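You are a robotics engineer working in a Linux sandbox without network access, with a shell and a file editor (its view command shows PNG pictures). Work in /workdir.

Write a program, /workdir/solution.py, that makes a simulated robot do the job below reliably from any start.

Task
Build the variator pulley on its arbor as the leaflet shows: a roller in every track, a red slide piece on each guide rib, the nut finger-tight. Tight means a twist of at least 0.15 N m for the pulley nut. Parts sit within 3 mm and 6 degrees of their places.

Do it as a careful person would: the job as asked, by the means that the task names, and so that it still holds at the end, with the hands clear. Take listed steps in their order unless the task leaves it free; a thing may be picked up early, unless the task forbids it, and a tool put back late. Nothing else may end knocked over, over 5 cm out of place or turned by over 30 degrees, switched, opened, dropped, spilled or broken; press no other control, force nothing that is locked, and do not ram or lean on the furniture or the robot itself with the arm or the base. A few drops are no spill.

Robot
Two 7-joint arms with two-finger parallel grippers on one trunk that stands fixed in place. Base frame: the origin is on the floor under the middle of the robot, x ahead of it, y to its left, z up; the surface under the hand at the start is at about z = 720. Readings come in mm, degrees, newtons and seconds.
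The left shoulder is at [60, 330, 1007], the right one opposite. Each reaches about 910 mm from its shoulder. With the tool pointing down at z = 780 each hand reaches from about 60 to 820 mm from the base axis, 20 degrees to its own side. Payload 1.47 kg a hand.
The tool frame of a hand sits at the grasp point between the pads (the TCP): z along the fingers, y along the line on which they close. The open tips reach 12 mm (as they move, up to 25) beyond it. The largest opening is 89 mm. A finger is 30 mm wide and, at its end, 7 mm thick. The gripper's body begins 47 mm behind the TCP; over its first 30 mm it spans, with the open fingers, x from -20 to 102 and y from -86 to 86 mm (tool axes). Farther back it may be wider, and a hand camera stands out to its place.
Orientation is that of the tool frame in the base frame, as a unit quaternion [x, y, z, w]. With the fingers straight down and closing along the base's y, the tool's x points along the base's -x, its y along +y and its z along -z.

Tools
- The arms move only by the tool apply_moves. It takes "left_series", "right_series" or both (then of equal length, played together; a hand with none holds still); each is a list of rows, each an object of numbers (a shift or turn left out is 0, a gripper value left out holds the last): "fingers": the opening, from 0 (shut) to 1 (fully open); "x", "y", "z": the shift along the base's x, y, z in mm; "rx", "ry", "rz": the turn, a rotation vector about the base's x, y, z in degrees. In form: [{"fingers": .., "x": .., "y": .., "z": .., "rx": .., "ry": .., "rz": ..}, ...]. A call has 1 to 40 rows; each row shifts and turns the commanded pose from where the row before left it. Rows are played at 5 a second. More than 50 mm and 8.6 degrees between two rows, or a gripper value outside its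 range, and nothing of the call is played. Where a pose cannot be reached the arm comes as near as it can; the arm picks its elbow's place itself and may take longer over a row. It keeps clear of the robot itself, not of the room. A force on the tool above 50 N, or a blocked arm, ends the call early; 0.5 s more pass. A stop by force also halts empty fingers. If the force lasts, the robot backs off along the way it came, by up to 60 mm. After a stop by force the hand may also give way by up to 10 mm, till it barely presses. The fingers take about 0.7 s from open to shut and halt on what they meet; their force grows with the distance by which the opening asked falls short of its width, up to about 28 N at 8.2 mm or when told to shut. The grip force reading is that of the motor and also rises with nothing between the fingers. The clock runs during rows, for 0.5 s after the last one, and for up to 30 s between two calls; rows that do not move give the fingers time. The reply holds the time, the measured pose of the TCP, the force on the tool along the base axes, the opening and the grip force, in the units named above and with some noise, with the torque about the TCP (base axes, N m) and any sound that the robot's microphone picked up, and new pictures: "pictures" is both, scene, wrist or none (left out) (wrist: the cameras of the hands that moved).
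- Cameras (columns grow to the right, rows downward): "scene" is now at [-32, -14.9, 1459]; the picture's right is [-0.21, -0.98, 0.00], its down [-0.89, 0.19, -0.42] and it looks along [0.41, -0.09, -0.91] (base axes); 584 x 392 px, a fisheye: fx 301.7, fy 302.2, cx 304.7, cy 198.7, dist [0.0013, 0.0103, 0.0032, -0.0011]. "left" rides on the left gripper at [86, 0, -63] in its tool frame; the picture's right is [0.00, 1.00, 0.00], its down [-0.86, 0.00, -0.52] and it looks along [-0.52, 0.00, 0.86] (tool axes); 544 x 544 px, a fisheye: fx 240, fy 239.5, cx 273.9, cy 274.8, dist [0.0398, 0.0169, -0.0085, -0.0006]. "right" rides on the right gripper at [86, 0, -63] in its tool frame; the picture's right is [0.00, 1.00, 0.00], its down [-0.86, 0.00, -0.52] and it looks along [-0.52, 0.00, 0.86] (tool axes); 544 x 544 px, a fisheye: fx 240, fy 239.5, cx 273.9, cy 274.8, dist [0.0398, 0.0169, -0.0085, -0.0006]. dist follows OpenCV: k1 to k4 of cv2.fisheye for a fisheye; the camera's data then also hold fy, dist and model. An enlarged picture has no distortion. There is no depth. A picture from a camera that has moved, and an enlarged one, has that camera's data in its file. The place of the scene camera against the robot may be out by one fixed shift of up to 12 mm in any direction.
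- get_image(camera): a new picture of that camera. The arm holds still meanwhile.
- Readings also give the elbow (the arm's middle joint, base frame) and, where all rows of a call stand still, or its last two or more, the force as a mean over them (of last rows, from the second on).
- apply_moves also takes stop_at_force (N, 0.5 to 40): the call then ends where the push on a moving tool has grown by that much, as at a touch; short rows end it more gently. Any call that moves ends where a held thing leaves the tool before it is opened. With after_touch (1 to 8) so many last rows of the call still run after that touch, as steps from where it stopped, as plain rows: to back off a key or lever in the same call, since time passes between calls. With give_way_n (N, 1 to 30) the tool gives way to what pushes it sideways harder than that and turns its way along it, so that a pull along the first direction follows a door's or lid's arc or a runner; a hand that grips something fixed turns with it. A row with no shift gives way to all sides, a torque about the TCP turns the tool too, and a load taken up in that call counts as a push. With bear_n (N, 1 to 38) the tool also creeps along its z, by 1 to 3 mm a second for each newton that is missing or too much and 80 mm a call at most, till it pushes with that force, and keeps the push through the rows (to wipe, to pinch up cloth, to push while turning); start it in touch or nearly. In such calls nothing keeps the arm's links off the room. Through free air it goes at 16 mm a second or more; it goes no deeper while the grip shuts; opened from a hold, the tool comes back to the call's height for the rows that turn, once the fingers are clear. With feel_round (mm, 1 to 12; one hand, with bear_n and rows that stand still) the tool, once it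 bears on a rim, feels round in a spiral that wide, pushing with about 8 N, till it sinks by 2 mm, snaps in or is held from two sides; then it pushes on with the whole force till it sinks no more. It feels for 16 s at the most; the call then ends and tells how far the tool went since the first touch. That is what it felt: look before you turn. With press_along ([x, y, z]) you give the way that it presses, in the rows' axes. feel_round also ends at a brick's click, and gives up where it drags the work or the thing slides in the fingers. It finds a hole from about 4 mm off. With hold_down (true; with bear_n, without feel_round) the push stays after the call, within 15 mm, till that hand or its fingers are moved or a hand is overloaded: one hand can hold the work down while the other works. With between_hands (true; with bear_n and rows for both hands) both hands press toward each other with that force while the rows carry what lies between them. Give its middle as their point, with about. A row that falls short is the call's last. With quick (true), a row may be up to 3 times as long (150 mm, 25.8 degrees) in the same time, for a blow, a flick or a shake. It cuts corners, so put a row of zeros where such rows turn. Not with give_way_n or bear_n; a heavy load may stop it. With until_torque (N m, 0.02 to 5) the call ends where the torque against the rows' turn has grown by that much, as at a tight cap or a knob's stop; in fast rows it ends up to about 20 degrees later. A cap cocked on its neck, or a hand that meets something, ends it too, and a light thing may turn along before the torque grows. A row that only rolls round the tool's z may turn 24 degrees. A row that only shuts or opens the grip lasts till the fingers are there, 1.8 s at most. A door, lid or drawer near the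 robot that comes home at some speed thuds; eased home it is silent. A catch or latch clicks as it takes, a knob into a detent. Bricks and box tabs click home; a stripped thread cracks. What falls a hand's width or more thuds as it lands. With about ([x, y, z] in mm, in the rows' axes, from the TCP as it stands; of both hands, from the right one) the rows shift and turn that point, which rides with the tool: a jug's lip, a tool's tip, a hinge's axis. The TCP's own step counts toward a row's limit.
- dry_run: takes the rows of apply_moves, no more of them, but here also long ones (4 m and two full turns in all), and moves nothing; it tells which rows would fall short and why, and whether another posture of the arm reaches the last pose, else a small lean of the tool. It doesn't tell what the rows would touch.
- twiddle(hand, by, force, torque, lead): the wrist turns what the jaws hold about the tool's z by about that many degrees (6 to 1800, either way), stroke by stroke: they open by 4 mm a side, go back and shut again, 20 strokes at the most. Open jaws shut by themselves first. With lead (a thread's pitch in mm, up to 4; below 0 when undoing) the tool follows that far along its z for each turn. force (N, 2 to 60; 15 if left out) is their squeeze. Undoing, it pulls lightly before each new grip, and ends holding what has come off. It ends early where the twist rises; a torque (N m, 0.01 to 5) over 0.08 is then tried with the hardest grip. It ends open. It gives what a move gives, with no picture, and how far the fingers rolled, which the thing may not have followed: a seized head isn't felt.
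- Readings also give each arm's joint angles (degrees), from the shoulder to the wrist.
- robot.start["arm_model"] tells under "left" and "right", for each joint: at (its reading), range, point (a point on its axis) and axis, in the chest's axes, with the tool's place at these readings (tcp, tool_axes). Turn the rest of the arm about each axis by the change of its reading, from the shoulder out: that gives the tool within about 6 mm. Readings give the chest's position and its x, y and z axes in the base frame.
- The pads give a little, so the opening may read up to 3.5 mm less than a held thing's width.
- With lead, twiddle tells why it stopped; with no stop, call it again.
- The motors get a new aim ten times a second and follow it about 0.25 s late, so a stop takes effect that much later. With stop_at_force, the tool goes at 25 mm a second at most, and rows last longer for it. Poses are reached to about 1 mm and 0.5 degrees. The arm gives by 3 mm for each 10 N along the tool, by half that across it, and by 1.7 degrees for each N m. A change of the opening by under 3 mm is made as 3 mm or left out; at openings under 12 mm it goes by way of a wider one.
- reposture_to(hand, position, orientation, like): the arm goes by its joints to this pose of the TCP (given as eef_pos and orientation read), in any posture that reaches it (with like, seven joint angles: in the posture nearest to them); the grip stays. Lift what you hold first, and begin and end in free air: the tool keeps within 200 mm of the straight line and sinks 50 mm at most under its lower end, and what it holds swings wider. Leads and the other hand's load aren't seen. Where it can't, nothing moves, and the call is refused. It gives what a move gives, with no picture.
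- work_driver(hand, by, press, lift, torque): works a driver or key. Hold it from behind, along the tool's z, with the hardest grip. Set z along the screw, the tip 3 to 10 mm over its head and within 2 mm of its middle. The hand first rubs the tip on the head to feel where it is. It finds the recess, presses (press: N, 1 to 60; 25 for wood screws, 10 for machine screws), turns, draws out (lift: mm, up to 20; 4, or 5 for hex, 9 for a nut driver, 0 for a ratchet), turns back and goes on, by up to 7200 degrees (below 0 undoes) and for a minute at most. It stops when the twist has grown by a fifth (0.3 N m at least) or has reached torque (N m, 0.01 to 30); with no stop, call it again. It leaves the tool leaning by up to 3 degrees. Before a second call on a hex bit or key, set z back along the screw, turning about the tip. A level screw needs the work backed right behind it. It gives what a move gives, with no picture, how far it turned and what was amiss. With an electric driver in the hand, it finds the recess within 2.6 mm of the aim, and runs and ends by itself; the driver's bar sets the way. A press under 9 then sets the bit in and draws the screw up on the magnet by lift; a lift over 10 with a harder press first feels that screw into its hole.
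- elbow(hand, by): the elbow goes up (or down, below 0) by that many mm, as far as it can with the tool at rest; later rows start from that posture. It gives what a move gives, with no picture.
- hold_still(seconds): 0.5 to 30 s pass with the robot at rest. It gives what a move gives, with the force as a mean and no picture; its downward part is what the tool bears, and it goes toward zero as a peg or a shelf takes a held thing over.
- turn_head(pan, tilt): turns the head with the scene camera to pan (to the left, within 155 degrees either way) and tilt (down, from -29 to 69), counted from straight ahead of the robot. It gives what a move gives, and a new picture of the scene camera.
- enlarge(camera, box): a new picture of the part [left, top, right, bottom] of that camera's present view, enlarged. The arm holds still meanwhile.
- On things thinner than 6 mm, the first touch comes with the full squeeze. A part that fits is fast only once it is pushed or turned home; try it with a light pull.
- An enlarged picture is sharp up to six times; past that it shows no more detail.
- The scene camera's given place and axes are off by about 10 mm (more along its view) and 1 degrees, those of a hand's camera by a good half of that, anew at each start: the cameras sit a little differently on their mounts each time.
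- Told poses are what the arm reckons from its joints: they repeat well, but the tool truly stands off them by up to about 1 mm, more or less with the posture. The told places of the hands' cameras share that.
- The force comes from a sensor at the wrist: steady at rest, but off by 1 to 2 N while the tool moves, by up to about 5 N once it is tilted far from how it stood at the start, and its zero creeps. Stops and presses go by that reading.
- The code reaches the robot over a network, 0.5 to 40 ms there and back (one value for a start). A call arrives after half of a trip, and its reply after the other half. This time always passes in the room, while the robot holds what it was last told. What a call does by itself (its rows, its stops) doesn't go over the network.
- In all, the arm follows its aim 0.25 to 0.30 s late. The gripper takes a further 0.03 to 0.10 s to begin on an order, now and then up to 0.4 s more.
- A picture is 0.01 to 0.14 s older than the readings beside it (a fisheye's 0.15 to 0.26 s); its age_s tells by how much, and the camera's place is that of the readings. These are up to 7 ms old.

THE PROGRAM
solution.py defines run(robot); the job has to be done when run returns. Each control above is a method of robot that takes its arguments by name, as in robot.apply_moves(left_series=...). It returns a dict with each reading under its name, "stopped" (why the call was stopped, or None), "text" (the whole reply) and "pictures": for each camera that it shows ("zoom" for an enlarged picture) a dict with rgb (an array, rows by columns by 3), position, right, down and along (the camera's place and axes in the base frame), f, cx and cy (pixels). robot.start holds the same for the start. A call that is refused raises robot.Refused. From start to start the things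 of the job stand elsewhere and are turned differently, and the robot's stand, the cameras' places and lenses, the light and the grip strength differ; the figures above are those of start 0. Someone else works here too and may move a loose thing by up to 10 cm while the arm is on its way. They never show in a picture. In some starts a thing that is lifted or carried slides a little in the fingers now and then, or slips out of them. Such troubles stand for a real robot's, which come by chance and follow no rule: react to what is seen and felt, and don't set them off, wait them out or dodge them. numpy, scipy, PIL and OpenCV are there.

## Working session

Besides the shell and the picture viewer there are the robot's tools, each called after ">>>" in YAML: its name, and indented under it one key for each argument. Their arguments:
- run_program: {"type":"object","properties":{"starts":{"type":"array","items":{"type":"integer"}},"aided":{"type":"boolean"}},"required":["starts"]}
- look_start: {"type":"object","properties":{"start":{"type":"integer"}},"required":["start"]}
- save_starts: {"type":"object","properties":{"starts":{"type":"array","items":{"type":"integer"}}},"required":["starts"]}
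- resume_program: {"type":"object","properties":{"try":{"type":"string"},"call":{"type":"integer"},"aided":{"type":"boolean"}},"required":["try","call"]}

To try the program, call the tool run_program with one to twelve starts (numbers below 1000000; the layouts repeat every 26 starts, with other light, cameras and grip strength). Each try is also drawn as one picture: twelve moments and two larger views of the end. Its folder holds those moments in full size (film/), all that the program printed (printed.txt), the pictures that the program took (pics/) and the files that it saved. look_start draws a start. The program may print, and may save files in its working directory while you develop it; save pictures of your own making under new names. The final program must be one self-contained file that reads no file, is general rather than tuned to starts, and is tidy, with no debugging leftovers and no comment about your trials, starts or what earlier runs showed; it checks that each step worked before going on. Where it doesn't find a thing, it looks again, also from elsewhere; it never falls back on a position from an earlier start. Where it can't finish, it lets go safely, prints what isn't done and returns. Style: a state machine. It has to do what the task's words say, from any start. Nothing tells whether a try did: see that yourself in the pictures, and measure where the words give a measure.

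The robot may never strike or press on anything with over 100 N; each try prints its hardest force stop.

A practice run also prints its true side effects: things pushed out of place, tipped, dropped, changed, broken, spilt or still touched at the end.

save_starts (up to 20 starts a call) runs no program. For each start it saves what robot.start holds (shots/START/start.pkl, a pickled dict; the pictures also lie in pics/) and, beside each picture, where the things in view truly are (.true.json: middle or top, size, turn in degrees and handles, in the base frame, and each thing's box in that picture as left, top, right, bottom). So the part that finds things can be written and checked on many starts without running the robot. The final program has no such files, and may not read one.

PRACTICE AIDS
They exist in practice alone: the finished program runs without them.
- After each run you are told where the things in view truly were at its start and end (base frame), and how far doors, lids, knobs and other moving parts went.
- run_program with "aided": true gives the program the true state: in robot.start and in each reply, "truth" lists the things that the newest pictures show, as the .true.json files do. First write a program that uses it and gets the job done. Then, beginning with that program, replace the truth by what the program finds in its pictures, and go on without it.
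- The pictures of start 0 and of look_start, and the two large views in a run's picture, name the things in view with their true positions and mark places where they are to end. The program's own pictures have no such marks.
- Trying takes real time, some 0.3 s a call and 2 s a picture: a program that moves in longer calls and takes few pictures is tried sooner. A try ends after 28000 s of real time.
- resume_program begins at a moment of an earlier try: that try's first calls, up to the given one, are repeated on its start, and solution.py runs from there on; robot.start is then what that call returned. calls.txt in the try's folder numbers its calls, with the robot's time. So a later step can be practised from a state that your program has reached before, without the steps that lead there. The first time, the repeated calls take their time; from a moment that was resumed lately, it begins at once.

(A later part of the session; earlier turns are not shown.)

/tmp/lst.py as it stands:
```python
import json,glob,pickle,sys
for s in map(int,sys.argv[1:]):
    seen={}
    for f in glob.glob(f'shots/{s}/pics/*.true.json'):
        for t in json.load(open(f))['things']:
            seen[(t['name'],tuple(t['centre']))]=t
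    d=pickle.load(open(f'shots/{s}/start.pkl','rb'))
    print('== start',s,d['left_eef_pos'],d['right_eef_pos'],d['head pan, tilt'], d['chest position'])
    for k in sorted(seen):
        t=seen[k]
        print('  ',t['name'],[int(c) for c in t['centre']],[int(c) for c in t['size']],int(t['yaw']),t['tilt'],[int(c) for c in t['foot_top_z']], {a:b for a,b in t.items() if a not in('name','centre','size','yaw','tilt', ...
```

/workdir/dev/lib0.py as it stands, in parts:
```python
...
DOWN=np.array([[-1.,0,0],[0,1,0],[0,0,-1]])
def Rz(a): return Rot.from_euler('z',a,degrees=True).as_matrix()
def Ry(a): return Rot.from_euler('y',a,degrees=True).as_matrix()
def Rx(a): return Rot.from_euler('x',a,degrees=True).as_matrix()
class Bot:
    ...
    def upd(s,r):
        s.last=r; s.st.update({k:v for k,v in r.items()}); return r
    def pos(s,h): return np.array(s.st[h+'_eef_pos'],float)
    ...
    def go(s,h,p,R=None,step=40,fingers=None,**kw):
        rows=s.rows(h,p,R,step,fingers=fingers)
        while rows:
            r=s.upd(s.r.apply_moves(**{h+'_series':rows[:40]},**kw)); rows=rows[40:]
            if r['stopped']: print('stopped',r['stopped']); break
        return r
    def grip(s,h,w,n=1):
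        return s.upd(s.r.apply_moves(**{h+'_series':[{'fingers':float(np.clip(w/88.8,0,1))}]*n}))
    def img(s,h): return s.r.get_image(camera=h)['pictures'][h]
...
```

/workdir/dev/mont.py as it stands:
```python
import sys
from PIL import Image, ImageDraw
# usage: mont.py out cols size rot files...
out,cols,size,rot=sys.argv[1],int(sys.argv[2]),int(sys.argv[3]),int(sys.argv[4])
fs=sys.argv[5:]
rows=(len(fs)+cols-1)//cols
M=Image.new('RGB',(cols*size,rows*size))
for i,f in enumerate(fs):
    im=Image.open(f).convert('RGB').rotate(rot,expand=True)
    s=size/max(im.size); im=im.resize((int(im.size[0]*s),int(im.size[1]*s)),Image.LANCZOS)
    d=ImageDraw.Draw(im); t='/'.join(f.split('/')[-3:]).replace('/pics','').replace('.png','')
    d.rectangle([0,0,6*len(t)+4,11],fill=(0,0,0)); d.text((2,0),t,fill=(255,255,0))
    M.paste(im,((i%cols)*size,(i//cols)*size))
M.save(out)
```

View /tmp/m.png

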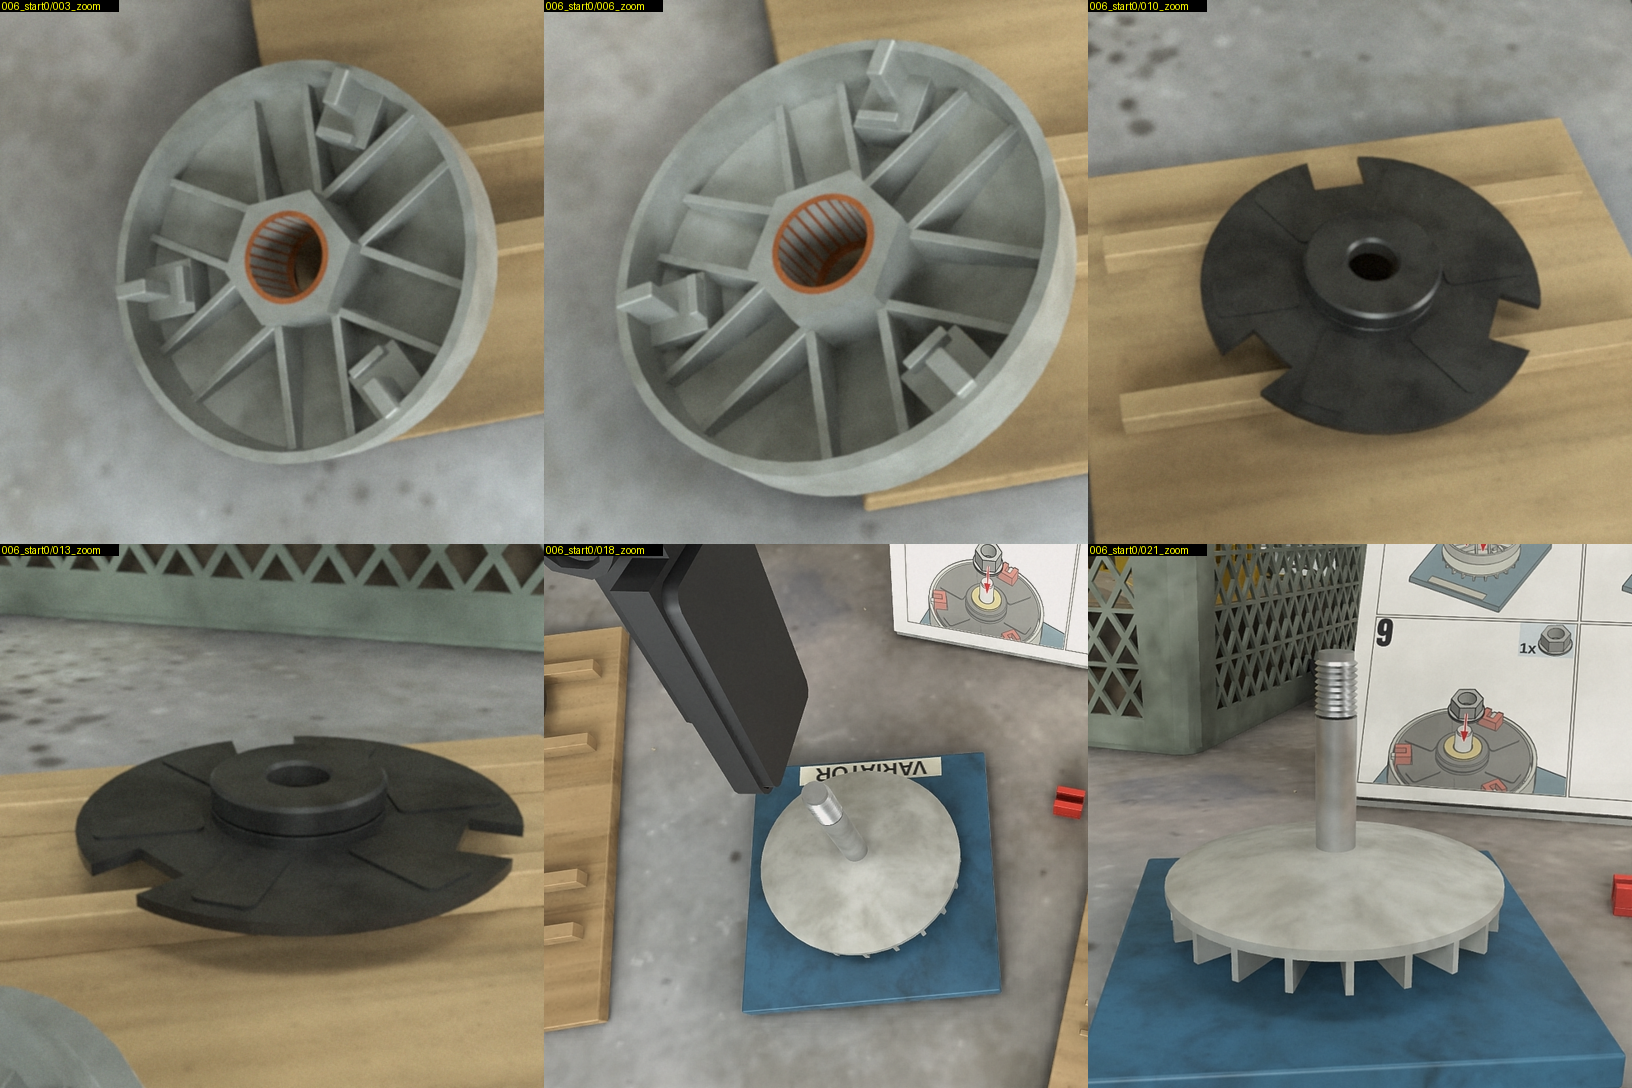

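View /tmp/m2.png

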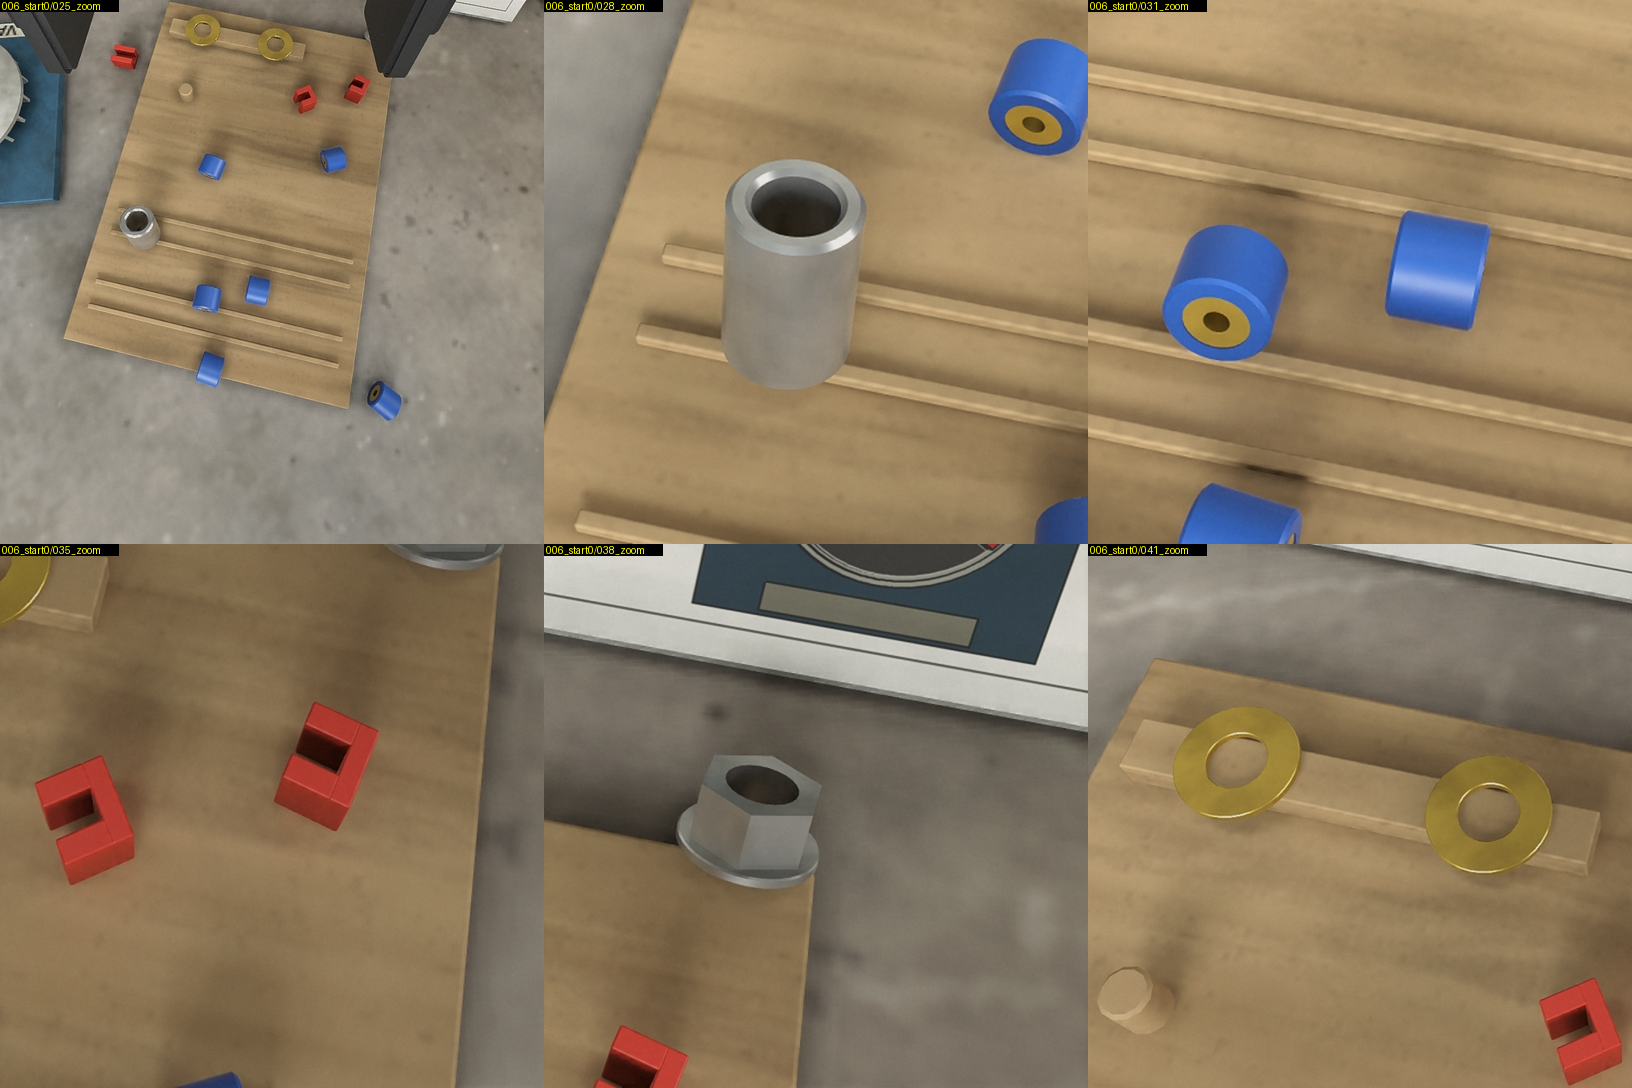

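>>> save_starts:
  starts: [26,44,70,52]

```text
shots/26: start.pkl, pics/000_scene.true.json, pics/000_right.true.json, pics/000_left.true.json
shots/44: start.pkl, pics/000_scene.true.json, pics/000_right.true.json, pics/000_left.true.json
shots/70: start.pkl, pics/000_scene.true.json, pics/000_right.true.json, pics/000_left.true.json
shots/52: start.pkl, pics/000_scene.true.json, pics/000_right.true.json, pics/000_left.true.json
```

```bash
cd /workdir; python3 /tmp/lst.py 26 52 18 44 | cut -c1-90; python3 dev/mont.py /tmp/m.png 5 330 180 $(for s in 1 3 5 8 10 13 15 18 21 24 26 44 52 70 7; do echo shots/$s/pics/000_right.png; done)
```

```text
== start 26 [462.4, 7.9, 1068.3] [417.1, -387.0, 1032.6] [-5.3, 44.5] [-0.1, -0.2, 1006.9]
   pulley arbor [721, -94, 769] [130, 140, 98] 95 0 [720, 818] 
   pulley nut [788, -398, 732] [25, 25, 13] 69 31 [719, 745] 
   pulley washer [773, -315, 737] [26, 26, 2] -102 0 [736, 738] 
   pulley washer [784, -261, 737] [26, 26, 2] -102 0 [736, 738] 
   ramp plate [814, 148, 741] [90, 90, 11] -80 0 [736, 747] 
   roller weight [540, -379, 728] [13, 16, 16] -126 0 [720, 736] 
   roller weight [558, -274, 736] [13, 16, 16] -108 6 [727, 745] 
   roller weight [597, -271, 738] [13, 16, 16] 170 18 [727, 748] 
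   roller weight [602, -302, 736] [13, 16, 16] -102 115 [725, 747] 
   roller weight [680, -271, 736] [13, 16, 16] 159 6 [727, 745] 
   roller weight [687, -353, 736] [13, 16, 16] 104 6 [727, 745] 
   slide piece [730, -336, 736] [11, 13, 16] 113 0 [728, 744] 
   slide piece [739, -373, 736] [11, 13, 16] 65 0 [728, 744] 
   slide piece [768, -201, 725] [11, 13, 16] 79 90 [720, 731] 
   sliding pulley [663, 201, 746] [100, 100, 30] -115 24 [704, 788] 
   steel sleeve [639, -229, 745] [20, 20, 30] 80 14 [728, 762] 
== start 52 [462.2, -23.7, 979.7] [423.8, -480.7, 1026.6] [-20.9, 57.8] [-0.1, 0.2, 1006.9
   oil filler plug [778, -662, 1005] [29, 29, 37] -101 90 [991, 1020] 
   pulley arbor [721, -94, 769] [130, 140, 98] 95 0 [720, 818] 
   pulley nut [788, -398, 732] [25, 25, 13] 69 31 [719, 745] 
   pulley washer [773, -315, 737] [26, 26, 2] -102 0 [736, 738] 
   ramp plate [814, 148, 741] [90, 90, 11] -80 0 [736, 747] 
   roller weight [540, -379, 728] [13, 16, 16] -126 0 [720, 736] 
   roller weight [558, -274, 736] [13, 16, 16] -108 6 [727, 745] 
   roller weight [597, -271, 738] [13, 16, 16] 170 18 [727, 748] 
   roller weight [602, -302, 736] [13, 16, 16] -102 115 [725, 747] 
   roller weight [680, -271, 736] [13, 16, 16] 159 6 [727, 745] 
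   roller weight [687, -353, 736] [13, 16, 16] 104 6 [727, 745] 
   slide piece [730, -336, 736] [11, 13, 16] 113 0 [728, 744] 
   slide piece [739, -373, 736] [11, 13, 16] 65 0 [728, 744] 
   slide piece [768, -201, 725] [11, 13, 16] 79 90 [720, 731] 
   sliding pulley [663, 201, 746] [100, 100, 30] -115 24 [704, 788] 
   steel sleeve [639, -229, 745] [20, 20, 30] 80 14 [728, 762] 
== start 18 [459.4, 58.1, 1002.6] [468.3, -307.7, 978.4] [-18.6, 39.2] [-0.0, 0.0, 1007.1]
   pulley arbor [758, -6, 769] [130, 140, 98] -68 0 [720, 818] 
   pulley nut [578, -162, 737] [25, 25, 13] -95 0 [730, 743] 
   pulley washer [771, -215, 737] [26, 26, 2] -92 0 [736, 738] 
   pulley washer [774, -160, 737] [26, 26, 2] -92 0 [736, 738] 
   ramp plate [775, 224, 741] [90, 90, 11] -80 0 [736, 747] 
   roller weight [476, -221, 728] [13, 16, 16] -88 107 [718, 738] 
   roller weight [544, -306, 728] [13, 16, 16] 122 0 [720, 736] 
   roller weight [581, -126, 737] [13, 16, 16] -117 7 [727, 746] 
   roller weight [600, -290, 736] [13, 16, 16] 100 6 [727, 745] 
   roller weight [629, -316, 726] [13, 16, 16] -61 90 [720, 733] 
   roller weight [676, -139, 736] [13, 16, 16] 101 6 [727, 745] 
   slide piece [641, -134, 738] [11, 13, 16] -27 14 [728, 747] 
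   slide piece [716, -204, 736] [11, 13, 16] -26 0 [728, 744] 
   slide piece [757, -318, 726] [11, 13, 16] 176 90 [720, 733] 
   sliding pulley [567, 270, 740] [100, 100, 30] 23 16 [706, 774] 
   steel sleeve [770, -273, 743] [20, 20, 30] -25 0 [728, 758] 
== start 44 [457.6, 71.4, 1041.7] [389.3, -298.7, 1078.4] [-2.4, 42.0] [0.1, -0.0, 1006.9]
   pulley arbor [758, -6, 769] [130, 140, 98] -68 0 [720, 818] 
   pulley nut [578, -162, 737] [25, 25, 13] -95 0 [730, 743] 
   pulley washer [771, -215, 737] [26, 26, 2] -92 0 [736, 738] 
   pulley washer [774, -160, 737] [26, 26, 2] -92 0 [736, 738] 
   ramp plate [775, 224, 741] [90, 90, 11] -80 0 [736, 747] 
   roller weight [476, -221, 728] [13, 16, 16] -88 107 [718, 738] 
   roller weight [544, -306, 728] [13, 16, 16] 122 0 [720, 736] 
   roller weight [581, -126, 737] [13, 16, 16] -117 7 [727, 746] 
   roller weight [600, -290, 736] [13, 16, 16] 100 6 [727, 745] 
   roller weight [629, -316, 726] [13, 16, 16] -61 90 [720, 733] 
   roller weight [676, -139, 736] [13, 16, 16] 101 6 [727, 745] 
   slide piece [641, -134, 738] [11, 13, 16] -27 14 [728, 747] 
   slide piece [716, -204, 736] [11, 13, 16] -26 0 [728, 744] 
   slide piece [757, -318, 726] [11, 13, 16] 176 90 [720, 733] 
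   sliding pulley [567, 270, 740] [100, 100, 30] 23 16 [706, 774] 
   steel sleeve [770, -273, 743] [20, 20, 30] -25 0 [728, 758] 
```

View /tmp/m.png

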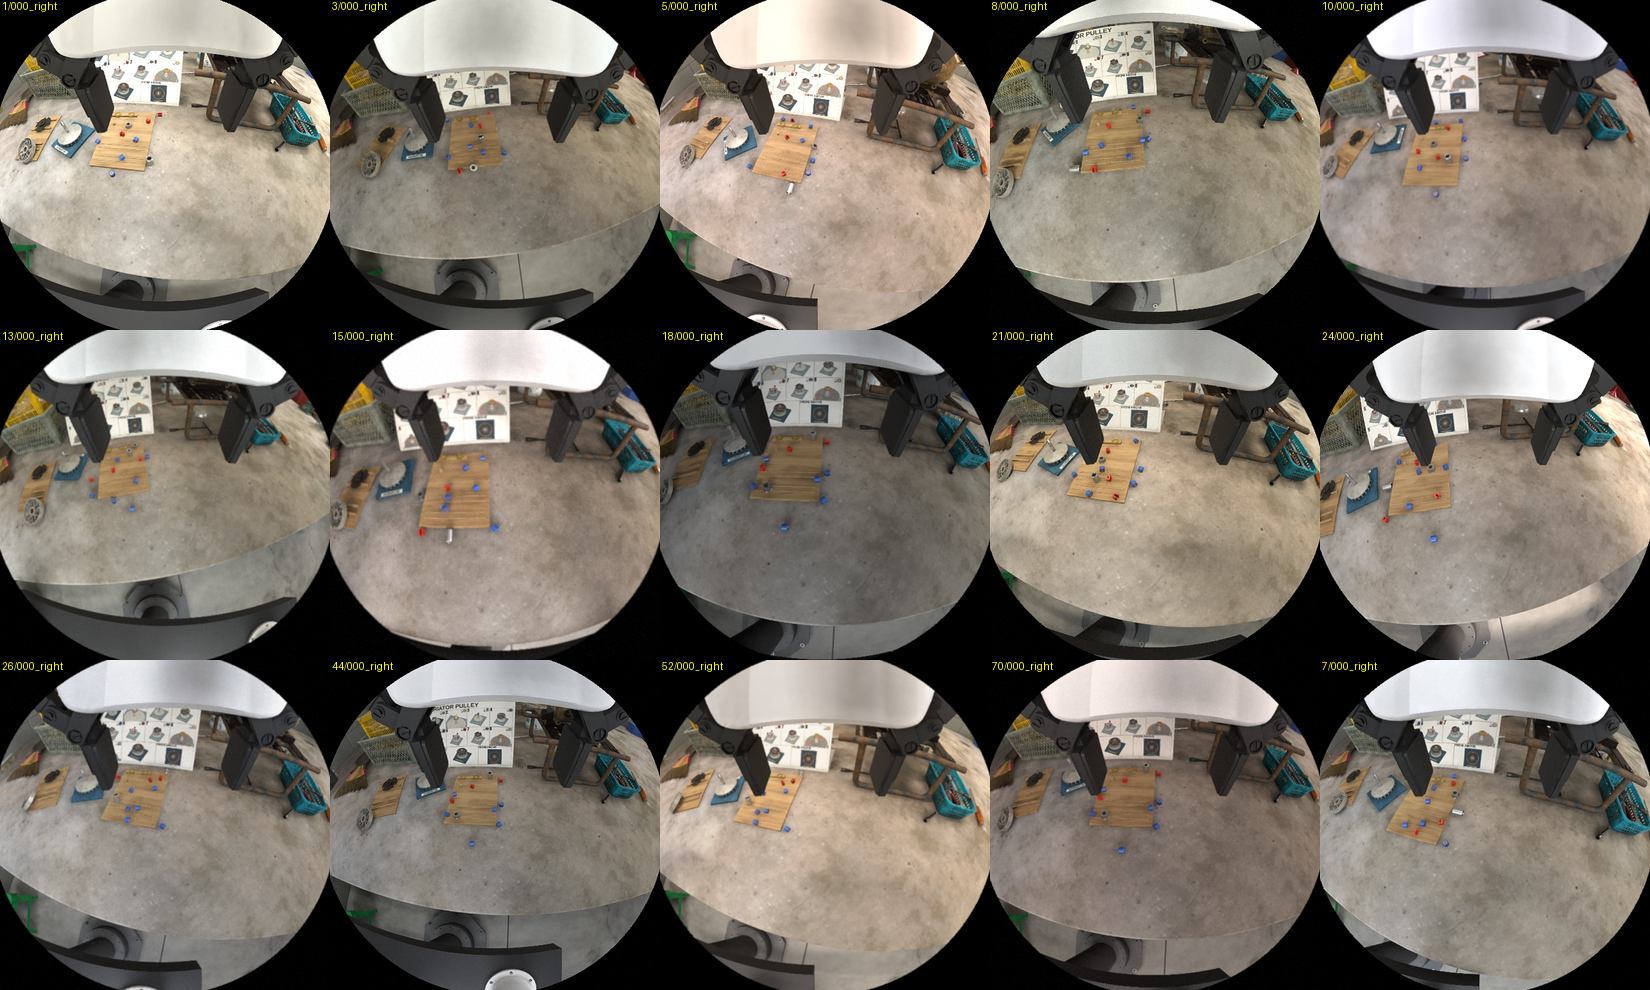

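```bash
cd /workdir; cat > /tmp/a.py <<'E'
import pickle,numpy as np
from scipy.spatial.transform import Rotation as Rot
np.set_printoptions(precision=3,suppress=True,linewidth=200)
for s in [0,1,2,3,5,8,15,18,24,26]:
    d=pickle.load(open(f'shots/{s}/start.pkl','rb'))
    for h in ('left','right'):
        c=d['pictures'][h]; R=Rot.from_quat(d[h+'_orientation']).as_matrix(); p=np.array(d[h+'_eef_pos'])
        print(s,h,R.T@(c['position']-p),R.T@c['along'],R.T@c['right'],c['f'],c['fy'],c['cx'],c['cy'],c['dist'],c['rgb'].shape)
    c=d['pictures']['scene']; print('    scene',c['f'],c['cx'],c['cy'],c['rgb'].shape,c.get('model'))
d=pickle.load(open(f'shots/0/start.pkl','rb'))
for h in ('left','right'):
    m=d['arm_model'][h]; P=np.array(m['point']); A=np.array(m['axis']); q=m['at']; T=np.array(m['tcp']); TA=np.array(m['tool_axes'])
    for i in range(6,-1,-1):
        R=Rot.from_rotvec(-np.radians(q[i])*A[i]/np.linalg.norm(A[i])).as_matrix()
        P[i+1:]=(P[i+1:]-P[i])@R.T+P[i]; A[i+1:]=A[i+1:]@R.T; T=R@(T-P[i])+P[i]; TA=TA@R.T
    print(h);print(np.c_[P,A]);print(T,TA)
E
python3 /tmp/a.py
```

```text
0 left [ 85.901  -0.056 -62.7  ] [-0.517 -0.001  0.856] [-0.002  1.     0.   ] 240.0 239.5 273.9 274.8 [ 0.04   0.017 -0.009 -0.001] (544, 544, 3)
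0 right [ 86.673   0.4   -63.673] [-0.516  0.     0.856] [-0.001  1.    -0.001] 240.0 239.5 273.9 274.8 [ 0.04   0.017 -0.009 -0.001] (544, 544, 3)
    scene 301.7 304.7 198.7 (392, 584, 3) fisheye
1 left [ 86.1   0.  -62.7] [-0.518  0.002  0.856] [ 0.002  1.    -0.002] 240.0 239.5 273.9 274.8 [ 0.04   0.017 -0.009 -0.001] (544, 544, 3)
1 right [ 86.901   0.299 -63.601] [-0.518  0.003  0.856] [ 0.002  1.    -0.002] 240.0 239.5 273.9 274.8 [ 0.04   0.017 -0.009 -0.001] (544, 544, 3)
    scene 301.7 304.7 198.7 (392, 584, 3) fisheye
2 left [ 86.     -0.072 -62.9  ] [-0.517  0.     0.856] [ 0.  1. -0.] 240.0 239.5 273.9 274.8 [ 0.04   0.017 -0.009 -0.001] (544, 544, 3)
2 right [ 86.974   0.074 -63.274] [-0.516  0.     0.857] [ 0.  1. -0.] 240.0 239.5 273.9 274.8 [ 0.04   0.017 -0.009 -0.001] (544, 544, 3)
    scene 301.7 304.7 198.7 (392, 584, 3) fisheye
3 left [ 86.025   0.072 -62.628] [-0.519 -0.001  0.855] [-0.001  1.    -0.   ] 240.0 239.5 273.9 274.8 [ 0.04   0.017 -0.009 -0.001] (544, 544, 3)
3 right [ 87.599   0.475 -63.3  ] [-0.519 -0.001  0.855] [-0.003  1.     0.   ] 240.0 239.5 273.9 274.8 [ 0.04   0.017 -0.009 -0.001] (544, 544, 3)
    scene 301.7 304.7 198.7 (392, 584, 3) fisheye
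5 left [ 86.3  -0.3 -62.7] [-0.518  0.     0.855] [0.001 1.    0.   ] 240.0 239.5 273.9 274.8 [ 0.04   0.017 -0.009 -0.001] (544, 544, 3)
5 right [ 86.954   0.246 -63.453] [-0.518 -0.     0.855] [0.001 1.    0.001] 240.0 239.5 273.9 274.8 [ 0.04   0.017 -0.009 -0.001] (544, 544, 3)
    scene 301.7 304.7 198.7 (392, 584, 3) fisheye
8 left [ 86.1  -0.1 -62.9] [-0.517 -0.001  0.856] [0.002 1.    0.002] 240.0 239.5 273.9 274.8 [ 0.04   0.017 -0.009 -0.001] (544, 544, 3)
8 right [ 86.827   0.2   -63.426] [-0.518 -0.001  0.856] [0.001 1.    0.002] 240.0 239.5 273.9 274.8 [ 0.04   0.017 -0.009 -0.001] (544, 544, 3)
    scene 301.7 304.7 198.7 (392, 584, 3) fisheye
15 left [ 86.5     0.074 -62.9  ] [-0.518 -0.     0.856] [-0.001  1.    -0.   ] 240.0 239.5 273.9 274.8 [ 0.04   0.017 -0.009 -0.001] (544, 544, 3)
15 right [ 87.2   0.2 -63.5] [-0.517 -0.001  0.856] [-0.001  1.     0.   ] 240.0 239.5 273.9 274.8 [ 0.04   0.017 -0.009 -0.001] (544, 544, 3)
    scene 301.7 304.7 198.7 (392, 584, 3) fisheye
18 left [ 86.3   0.1 -62.6] [-0.517  0.001  0.856] [ 0.     1.    -0.002] 240.0 239.5 273.9 274.8 [ 0.04   0.017 -0.009 -0.001] (544, 544, 3)
18 right [ 86.674   0.227 -63.373] [-0.516  0.002  0.857] [ 0.001  1.    -0.002] 240.0 239.5 273.9 274.8 [ 0.04   0.017 -0.009 -0.001] (544, 544, 3)
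    scene 301.7 304.7 198.7 (392, 584, 3) fisheye
24 left [ 86.15    0.3   -62.645] [-0.518  0.001  0.855] [0.002 1.    0.001] 240.0 239.5 273.9 274.8 [ 0.04   0.017 -0.009 -0.001] (544, 544, 3)
24 right [ 86.55   -0.027 -62.847] [-0.517  0.001  0.856] [ 0.001  1.    -0.001] 240.0 239.5 273.9 274.8 [ 0.04   0.017 -0.009 -0.001] (544, 544, 3)
    scene 301.7 304.7 198.7 (392, 584, 3) fisheye
26 left [ 86.1  -0.2 -62.9] [-0.517  0.     0.856] [-0.001  1.    -0.001] 240.0 239.5 273.9 274.8 [ 0.04   0.017 -0.009 -0.001] (544, 544, 3)
26 right [ 86.873  -0.001 -63.674] [-0.517  0.     0.856] [-0.001  1.    -0.001] 240.0 239.5 273.9 274.8 [ 0.04   0.017 -0.009 -0.001] (544, 544, 3)
    scene 301.7 304.7 198.7 (392, 584, 3) fisheye
left
[[ 60.    330.      0.      0.      0.     -1.   ]
 [ 60.    330.      0.     -0.      1.      0.   ]
 [ 60.015 330.019 292.986  -0.     -0.     -1.   ]
 [112.502 330.024 293.025  -0.      1.     -0.   ]
 [ 35.056 330.035 635.537   0.      0.     -1.   ]
 [ 35.056 330.035 635.537  -0.      1.     -0.   ]
 [-40.928 330.015 732.444   0.     -0.     -1.   ]]
[-40.943 330.074 882.244] [[-1. -0. -0.]
 [ 0. -1.  0.]
 [-0.  0.  1.]]
right
[[  60.    -330.       0.       0.       0.       1.   ]
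 [  60.    -330.       0.       0.       1.       0.   ]
 [  59.975 -329.963  292.994   -0.       0.       1.   ]
 [ 112.536 -330.016  293.018   -0.       1.       0.   ]
 [  35.04  -329.949  635.558    0.       0.       1.   ]
 [  35.04  -329.949  635.558    0.       1.       0.   ]
 [ -40.969 -329.941  732.554    0.      -0.       1.   ]]
[ -40.993 -329.931  882.354] [[-1.  0.  0.]
 [-0. -1. -0.]
 [ 0. -0.  1.]]
```

```bash
cd /workdir; df -h . /tmp | cat
cp /tmp/lst.py dev/lst.py
cat dev/lib0.py > solution.py; cat >> solution.py <<'E'
import pickle,time
def run(robot):
    b=Bot(robot); D=[]
    def rec(tag,h,pic):
        D.append(dict(tag=tag,h=h,pic=pic,pos=b.pos(h),quat=b.st[h+'_orientation'],w=b.st[h+'_grip_width'],q=b.st[h+'_joint angles']))
    t0=time.time()
    for h,sg in (('right',-1),('left',1)):
        o='left' if h=='right' else 'right'
        b.go(o,[400,-sg*400,1000],DOWN)
        C=np.array([500,sg*150,720.])
        for yaw,tilt,roll,d in [(0,0,0,230),(0,20,0,250),(0,-20,0,200),(50,0,0,230),(100,10,0,200),(50,10,20,260),(-50,0,0,230),(-30,10,-20,160),(0,10,0,330),(0,10,0,150)]:
            R=Rz(yaw*-sg)@Rx(roll)@Ry(tilt)@DOWN
            al=R@np.array([-0.518,0,0.855]); c=C-al*d
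            p=c-R@np.array([86,0,-63.])
            b.go(h,p,R)
            b.upd(robot.hold_still(seconds=0.5))
            print(h,np.round(p),b.pos(h),time.time()-t0)
            rec('cal',h,robot.enlarge(camera=h,box=[164,120,384,340])['pictures']['zoom'])
        b.go(h,[480,sg*150,860],DOWN)
        for w in (88.8,60,40,25,13,0):
            b.grip(h,w); b.upd(robot.hold_still(seconds=0.5))
            print(w,b.st[h+'_grip_width'],b.st[h+'_grasp_force'],time.time()-t0)
            rec('fish',h,b.img(h))
            rec('fing',h,robot.enlarge(camera=h,box=[154,230,394,470])['pictures']['zoom'])
        b.grip(h,88.8)
    pickle.dump(D,open('cal.pkl','wb'))
E
```

```text
Filesystem      Size  Used Avail Use% Mounted on
/dev/vda        252G  1.5G   80G   2% /
/dev/vda        252G  1.5G   80G   2% /
```

>>> run_program:
  starts: [0,1,15]

```text
start 0: the program ran to its end; ended at 96 s after 114 calls; force stops 0; side effects: none; picture: runs/008_start0/film.png
truly, at the start (base frame, mm): pulley arbor middle [721.0, -94.0, 769.0], turned 95.0 degrees; pulley washer middle [784.0, -261.0, 737.0], turned -102.0 degrees; pulley washer middle [773.0, -315.0, 737.0], turned -102.0 degrees; steel sleeve middle [639.0, -229.0, 745.0], turned 80.0 degrees; sliding pulley middle [663.0, 201.0, 746.0], turned -115.0 degrees; roller weight middle [597.0, -271.0, 738.0], turned 170.0 degrees; roller weight middle [540.0, -379.0, 728.0], turned -126.0 degrees; roller weight middle [602.0, -302.0, 736.0], turned -102.0 degrees; roller weight middle [687.0, -353.0, 736.0], turned 104.0 degrees; roller weight middle [558.0, -274.0, 736.0], turned -108.0 degrees; roller weight middle [680.0, -271.0, 736.0], turned 159.0 degrees; slide piece middle [768.0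, -201.0, 725.0], turned 79.0 degrees; slide piece middle [730.0, -336.0, 736.0], turned 113.0 degrees; slide piece middle [739.0, -373.0, 736.0], turned 65.0 degrees; ramp plate middle [814.0, 148.0, 741.0], turned -80.0 degrees; pulley nut middle [788.0, -398.0, 732.0], turned 69.0 degrees
truly, at the end (base frame, mm): pulley arbor middle [721.0, -94.0, 769.0], turned 95.0 degrees; pulley washer middle [784.0, -261.0, 737.0], turned -102.0 degrees; pulley washer middle [773.0, -315.0, 737.0], turned -102.0 degrees; steel sleeve middle [639.0, -229.0, 745.0], turned 80.0 degrees; sliding pulley middle [663.0, 201.0, 746.0], turned -115.0 degrees; roller weight middle [597.0, -271.0, 738.0], turned 170.0 degrees; roller weight middle [540.0, -379.0, 728.0], turned -126.0 degrees; roller weight middle [602.0, -302.0, 736.0], turned -102.0 degrees; roller weight middle [687.0, -353.0, 736.0], turned 104.0 degrees; roller weight middle [558.0, -274.0, 736.0], turned -108.0 degrees; roller weight middle [680.0, -271.0, 736.0], turned 159.0 degrees; slide piece middle [768.0, -201.0, 725.0], turned 79.0 degrees; slide piece middle [730.0, -336.0, 736.0], turned 113.0 degrees; slide piece middle [739.0, -373.0, 736.0], turned 65.0 degrees; ramp plate middle [814.0, 148.0, 741.0], turned -80.0 degrees; pulley nut middle [788.0, -398.0, 732.0], turned 69.0 degrees
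right [ 467. -150.  854.] [ 466.7 -150.1  854.1] 3.5879762172698975
right [ 511. -150.  877.] [ 511.  -149.8  876.5] 5.893679857254028
right [ 447. -150.  815.] [ 446.8 -149.5  815. ] 8.158476114273071
right [ 479. -175.  854.] [ 478.2 -175.1  853.5] 11.024474382400513
right [ 500. -149.  829.] [ 486.5 -166.7  844.2] 13.132972717285156
right [ 530. -202.  875.] [ 529.6 -201.9  875.7] 15.448026895523071
right [ 479. -125.  854.] [ 479.4 -124.8  852.4] 19.178170680999756
right [ 526. -137.  788.] [ 526.8 -136.2  788.3] 21.303744554519653
right [ 454. -150.  951.] [ 453.7 -150.5  950.7] 23.805005073547363
right [ 520. -150.  783.] [ 519.7 -150.1  782.5] 26.096506357192993
88.8 88.8 0.0 28.866430282592773
60 59.9 0.1 31.323718547821045
40 40.0 0.1 34.02889060974121
25 24.8 0.1 36.68622159957886
13 12.7 0.0 39.029547452926636
0 0.0 22.4 41.66504383087158
left [467. 150. 854.] [467.5 150.8 853. ] 47.673840045928955
left [511. 150. 877.] [509.8 149.5 877. ] 50.02069163322449
left [447. 150. 815.] [447.1 149.5 815.2] 52.6066370010376
left [479. 175. 854.] [478.2 175.2 853.2] 56.45954871177673
left [500. 149. 829.] [485.8 166.  844.3] 58.293705463409424
left [444. 129. 875.] [444.  129.2 876.1] 60.17244625091553
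left [479. 125. 854.] [478.8 125.5 853.6] 63.66249871253967
left [501. 179. 788.] [501.  178.9 788. ] 66.12372827529907
left [454. 150. 951.] [454.7 150.  950.1] 68.26930260658264
left [520. 150. 783.] [519.9 150.  782.5] 70.67309641838074
88.8 88.8 0.0 73.04433035850525
60 59.9 0.1 75.80896067619324
40 40.0 0.0 78.14954948425293
25 24.8 0.1 80.4495599269867
13 12.7 0.0 82.95534014701843
0 0.0 22.3 85.44626259803772

start 1: the program ran to its end; ended at 95 s after 114 calls; force stops 0; side effects: none; picture: runs/008_start1/film.png
truly, at the start (base frame, mm): pulley arbor middle [655.0, 135.0, 769.0], turned -116.0 degrees; pulley washer middle [757.0, -34.0, 737.0], turned -96.0 degrees; pulley washer middle [751.0, -89.0, 737.0], turned -96.0 degrees; steel sleeve middle [544.0, -168.0, 735.0], turned -66.0 degrees; sliding pulley middle [595.0, 342.0, 749.0], turned 54.0 degrees; roller weight middle [754.0, 0.0, 736.0], turned 100.0 degrees; roller weight middle [507.0, -59.0, 726.0], turned 156.0 degrees; roller weight middle [679.0, 0.0, 736.0], turned -137.0 degrees; roller weight middle [556.0, -84.0, 737.0], turned 126.0 degrees; roller weight middle [624.0, -120.0, 736.0], turned -18.0 degrees; roller weight middle [623.0, 12.0, 736.0], turned 152.0 degrees; slide piece middle [758.0, -195.0, 725.0], turned -11.0 degrees; slide piece middle [710.0, -155.0, 736.0], turned -23.0 degrees; slide piece middle [651.0, -70.0, 736.0], turned 158.0 degrees; ramp plate middle [751.0, 348.0, 741.0], turned -93.0 degrees; pulley nut middle [694.0, -85.0, 734.0], turned 31.0 degrees
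truly, at the end (base frame, mm): pulley arbor middle [655.0, 135.0, 769.0], turned -116.0 degrees; pulley washer middle [757.0, -34.0, 737.0], turned -96.0 degrees; pulley washer middle [751.0, -89.0, 737.0], turned -96.0 degrees; steel sleeve middle [544.0, -168.0, 735.0], turned -66.0 degrees; sliding pulley middle [595.0, 342.0, 749.0], turned 54.0 degrees; roller weight middle [754.0, 0.0, 736.0], turned 100.0 degrees; roller weight middle [507.0, -59.0, 726.0], turned 156.0 degrees; roller weight middle [679.0, 0.0, 736.0], turned -137.0 degrees; roller weight middle [556.0, -84.0, 737.0], turned 126.0 degrees; roller weight middle [624.0, -120.0, 736.0], turned -18.0 degrees; roller weight middle [623.0, 12.0, 736.0], turned 152.0 degrees; slide piece middle [758.0, -195.0, 725.0], turned -11.0 degrees; slide piece middle [710.0, -155.0, 736.0], turned -23.0 degrees; slide piece middle [651.0, -70.0, 736.0], turned 158.0 degrees; ramp plate middle [751.0, 348.0, 741.0], turned -93.0 degrees; pulley nut middle [694.0, -85.0, 734.0], turned 31.0 degrees
right [ 467. -150.  854.] [ 467.  -149.6  853.6] 3.2365567684173584
right [ 511. -150.  877.] [ 510.8 -150.3  876.8] 5.9240639209747314
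right [ 447. -150.  815.] [ 447.2 -149.6  815.3] 8.60078501701355
right [ 479. -175.  854.] [ 478.5 -174.9  854.1] 12.213333368301392
right [ 500. -149.  829.] [ 485.7 -165.5  845.4] 14.316696166992188
right [ 530. -202.  875.] [ 529.8 -202.   874.9] 16.974971532821655
right [ 479. -125.  854.] [ 478.3 -124.3  854.1] 20.572008848190308
right [ 526. -137.  788.] [ 525.6 -137.3  787.4] 22.905126333236694
right [ 454. -150.  951.] [ 454.6 -149.3  950.1] 25.120904207229614
right [ 520. -150.  783.] [ 519.4 -150.3  782.3] 27.611945629119873
88.8 88.8 0.1 29.99292516708374
60 60.1 0.1 33.061484813690186
40 39.9 0.0 35.90244102478027
25 24.8 0.1 38.51883101463318
13 12.8 0.0 41.304640769958496
0 0.0 22.0 43.89301562309265
left [467. 150. 854.] [467.  150.9 854.3] 50.36750817298889
left [511. 150. 877.] [510.9 149.6 875.7] 52.615756034851074
left [447. 150. 815.] [447.  150.6 815.7] 55.103971004486084
left [479. 175. 854.] [478.4 175.2 853.9] 58.68089056015015
left [500. 149. 829.] [486.6 165.9 844.9] 60.78257465362549
left [444. 129. 875.] [444.  129.1 875.2] 62.83712577819824
left [479. 125. 854.] [478.4 124.8 854. ] 66.43558263778687
left [501. 179. 788.] [501.7 179.3 788.7] 68.59388399124146
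left [454. 150. 951.] [453.3 149.8 950.3] 70.95161819458008
left [520. 150. 783.] [520.2 150.1 782.4] 73.0727903842926
88.8 88.8 0.0 75.75458312034607
60 60.1 0.1 78.22145819664001
40 39.9 0.2 80.5037534236908
25 24.8 0.1 83.02506852149963
13 12.8 0.1 85.39209342002869
0 0.0 22.3 87.79120349884033

start 15: the program ran to its end; ended at 90 s after 114 calls; force stops 0; side effects: none; picture: runs/008_start15/film.png
truly, at the start (base frame, mm): pulley arbor middle [620.0, 230.0, 769.0], turned -78.0 degrees; pulley washer middle [690.0, 68.0, 737.0], turned -88.0 degrees; pulley washer middle [691.0, 13.0, 737.0], turned -88.0 degrees; steel sleeve middle [443.0, 10.0, 730.0], turned -85.0 degrees; sliding pulley middle [465.0, 427.0, 748.0], turned -23.0 degrees; roller weight middle [643.0, -10.0, 736.0], turned -23.0 degrees; roller weight middle [683.0, -60.0, 736.0], turned -93.0 degrees; roller weight middle [542.0, 25.0, 737.0], turned 20.0 degrees; roller weight middle [573.0, -47.0, 736.0], turned -50.0 degrees; roller weight middle [465.0, -98.0, 728.0], turned -136.0 degrees; roller weight middle [511.0, 27.0, 737.0], turned 25.0 degrees; slide piece middle [573.0, 32.0, 736.0], turned 45.0 degrees; slide piece middle [700.0, 122.0, 725.0], turned -114.0 degrees; slide piece middle [449.0, 85.0, 725.0], turned -79.0 degrees; ramp plate middle [621.0, 412.0, 741.0], turned -92.0 degrees; pulley nut middle [555.0, 111.0, 726.0], turned -53.0 degrees
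truly, at the end (base frame, mm): pulley arbor middle [620.0, 230.0, 769.0], turned -78.0 degrees; pulley washer middle [690.0, 68.0, 737.0], turned -88.0 degrees; pulley washer middle [691.0, 13.0, 737.0], turned -88.0 degrees; steel sleeve middle [443.0, 10.0, 730.0], turned -85.0 degrees; sliding pulley middle [465.0, 427.0, 748.0], turned -23.0 degrees; roller weight middle [643.0, -10.0, 736.0], turned -23.0 degrees; roller weight middle [683.0, -60.0, 736.0], turned -93.0 degrees; roller weight middle [542.0, 25.0, 737.0], turned 20.0 degrees; roller weight middle [573.0, -47.0, 736.0], turned -50.0 degrees; roller weight middle [465.0, -98.0, 728.0], turned -136.0 degrees; roller weight middle [511.0, 27.0, 737.0], turned 25.0 degrees; slide piece middle [573.0, 32.0, 736.0], turned 45.0 degrees; slide piece middle [700.0, 122.0, 725.0], turned -114.0 degrees; slide piece middle [449.0, 85.0, 725.0], turned -79.0 degrees; ramp plate middle [621.0, 412.0, 741.0], turned -92.0 degrees; pulley nut middle [555.0, 111.0, 726.0], turned -53.0 degrees
right [ 467. -150.  854.] [ 466.3 -150.   854.1] 2.4840588569641113
right [ 511. -150.  877.] [ 511.2 -150.   876.1] 4.645352840423584
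right [ 447. -150.  815.] [ 446.1 -150.2  815.7] 6.847045421600342
right [ 479. -175.  854.] [ 478.9 -174.9  853.3] 10.759032726287842
right [ 500. -149.  829.] [ 486.4 -165.1  843.9] 12.868378400802612
right [ 530. -202.  875.] [ 530.4 -201.5  875.6] 15.05762267112732
right [ 479. -125.  854.] [ 478.8 -125.1  853.5] 18.61545443534851
right [ 526. -137.  788.] [ 526.  -136.6  788.1] 20.99531054496765
right [ 454. -150.  951.] [ 454.4 -150.2  950. ] 23.114452838897705
right [ 520. -150.  783.] [ 519.6 -150.3  783.5] 25.529276132583618
88.8 88.7 0.2 27.93326187133789
60 59.9 0.1 30.754863739013672
40 40.0 0.0 33.106719970703125
25 24.8 0.0 35.51713705062866
13 12.8 0.1 38.25639247894287
0 0.0 22.6 40.97317385673523
left [467. 150. 854.] [466.4 150.5 853.9] 46.831981897354126
left [511. 150. 877.] [511.  150.2 876.2] 48.92543625831604
left [447. 150. 815.] [446.2 150.  815.7] 51.300299882888794
left [479. 175. 854.] [479.2 175.7 852.9] 54.067787647247314
left [500. 149. 829.] [487.  165.9 844.3] 56.076191902160645
left [444. 129. 875.] [443.4 129.5 875.8] 58.313756227493286
left [479. 125. 854.] [478.9 125.1 853.3] 62.04817605018616
left [501. 179. 788.] [500.6 178.8 787.6] 64.32727646827698
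left [454. 150. 951.] [454.8 149.8 950.8] 66.71381688117981
left [520. 150. 783.] [519.  149.9 782.3] 68.82704496383667
88.8 88.7 0.0 71.43022346496582
60 59.9 0.1 73.78902053833008
40 40.0 0.0 76.22126483917236
25 24.8 0.2 78.65205240249634
13 12.8 0.0 80.98351621627808
0 0.0 22.7 83.46099376678467
```

```bash
cd /workdir; ls runs; ls runs/*_start15; cat runs/*_start15/printed.txt | head -20
```

```text
003_start1
004_start0
005_start0
006_start0
008_start0
008_start1
008_start15
cal.pkl
calls.txt
film
film.png
pics
printed.txt
solution.py
right [ 467. -150.  854.] [ 466.3 -150.   854.1] 2.4840588569641113
right [ 511. -150.  877.] [ 511.2 -150.   876.1] 4.645352840423584
right [ 447. -150.  815.] [ 446.1 -150.2  815.7] 6.847045421600342
right [ 479. -175.  854.] [ 478.9 -174.9  853.3] 10.759032726287842
right [ 500. -149.  829.] [ 486.4 -165.1  843.9] 12.868378400802612
right [ 530. -202.  875.] [ 530.4 -201.5  875.6] 15.05762267112732
right [ 479. -125.  854.] [ 478.8 -125.1  853.5] 18.61545443534851
right [ 526. -137.  788.] [ 526.  -136.6  788.1] 20.99531054496765
right [ 454. -150.  951.] [ 454.4 -150.2  950. ] 23.114452838897705
right [ 520. -150.  783.] [ 519.6 -150.3  783.5] 25.529276132583618
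88.8 88.7 0.2 27.93326187133789
60 59.9 0.1 30.754863739013672
40 40.0 0.0 33.106719970703125
25 24.8 0.0 35.51713705062866
13 12.8 0.1 38.25639247894287
0 0.0 22.6 40.97317385673523
left [467. 150. 854.] [466.4 150.5 853.9] 46.831981897354126
left [511. 150. 877.] [511.  150.2 876.2] 48.92543625831604
left [447. 150. 815.] [446.2 150.  815.7] 51.300299882888794
left [479. 175. 854.] [479.2 175.7 852.9] 54.067787647247314
```

```bash
cd /workdir; python3 - <<'E'
import pickle,numpy as np
from PIL import Image
ims=[]
for s,idx in ((0,[0,11,15,21]),(15,[0,11,15,21])):
    D=pickle.load(open(f'runs/008_start{s}/cal.pkl','rb'))
    for i in idx:
        ims.append(Image.fromarray(D[i]['pic']['rgb']).resize((408,408),Image.LANCZOS)); print(D[i]['tag'],D[i]['w'],D[i]['pic']['f'],D[i]['pic']['cx'],D[i]['pic']['cy'])
M=Image.new('RGB',(408*4,816))
for i,im in enumerate(ims): M.paste(im,(i%4*408,i//4*408))
M.save('/tmp/m.png')
E
```

```text
cal 88.8 484.0 271.6 391.9
fing 88.8 396.7 271.6 90.6
fing 40.0 396.7 271.6 90.6
fing 0.0 396.7 271.6 90.6
cal 88.7 484.0 271.6 391.9
fing 88.7 396.7 271.6 90.6
fing 40.0 396.7 271.6 90.6
fing 0.0 396.7 271.6 90.6
```

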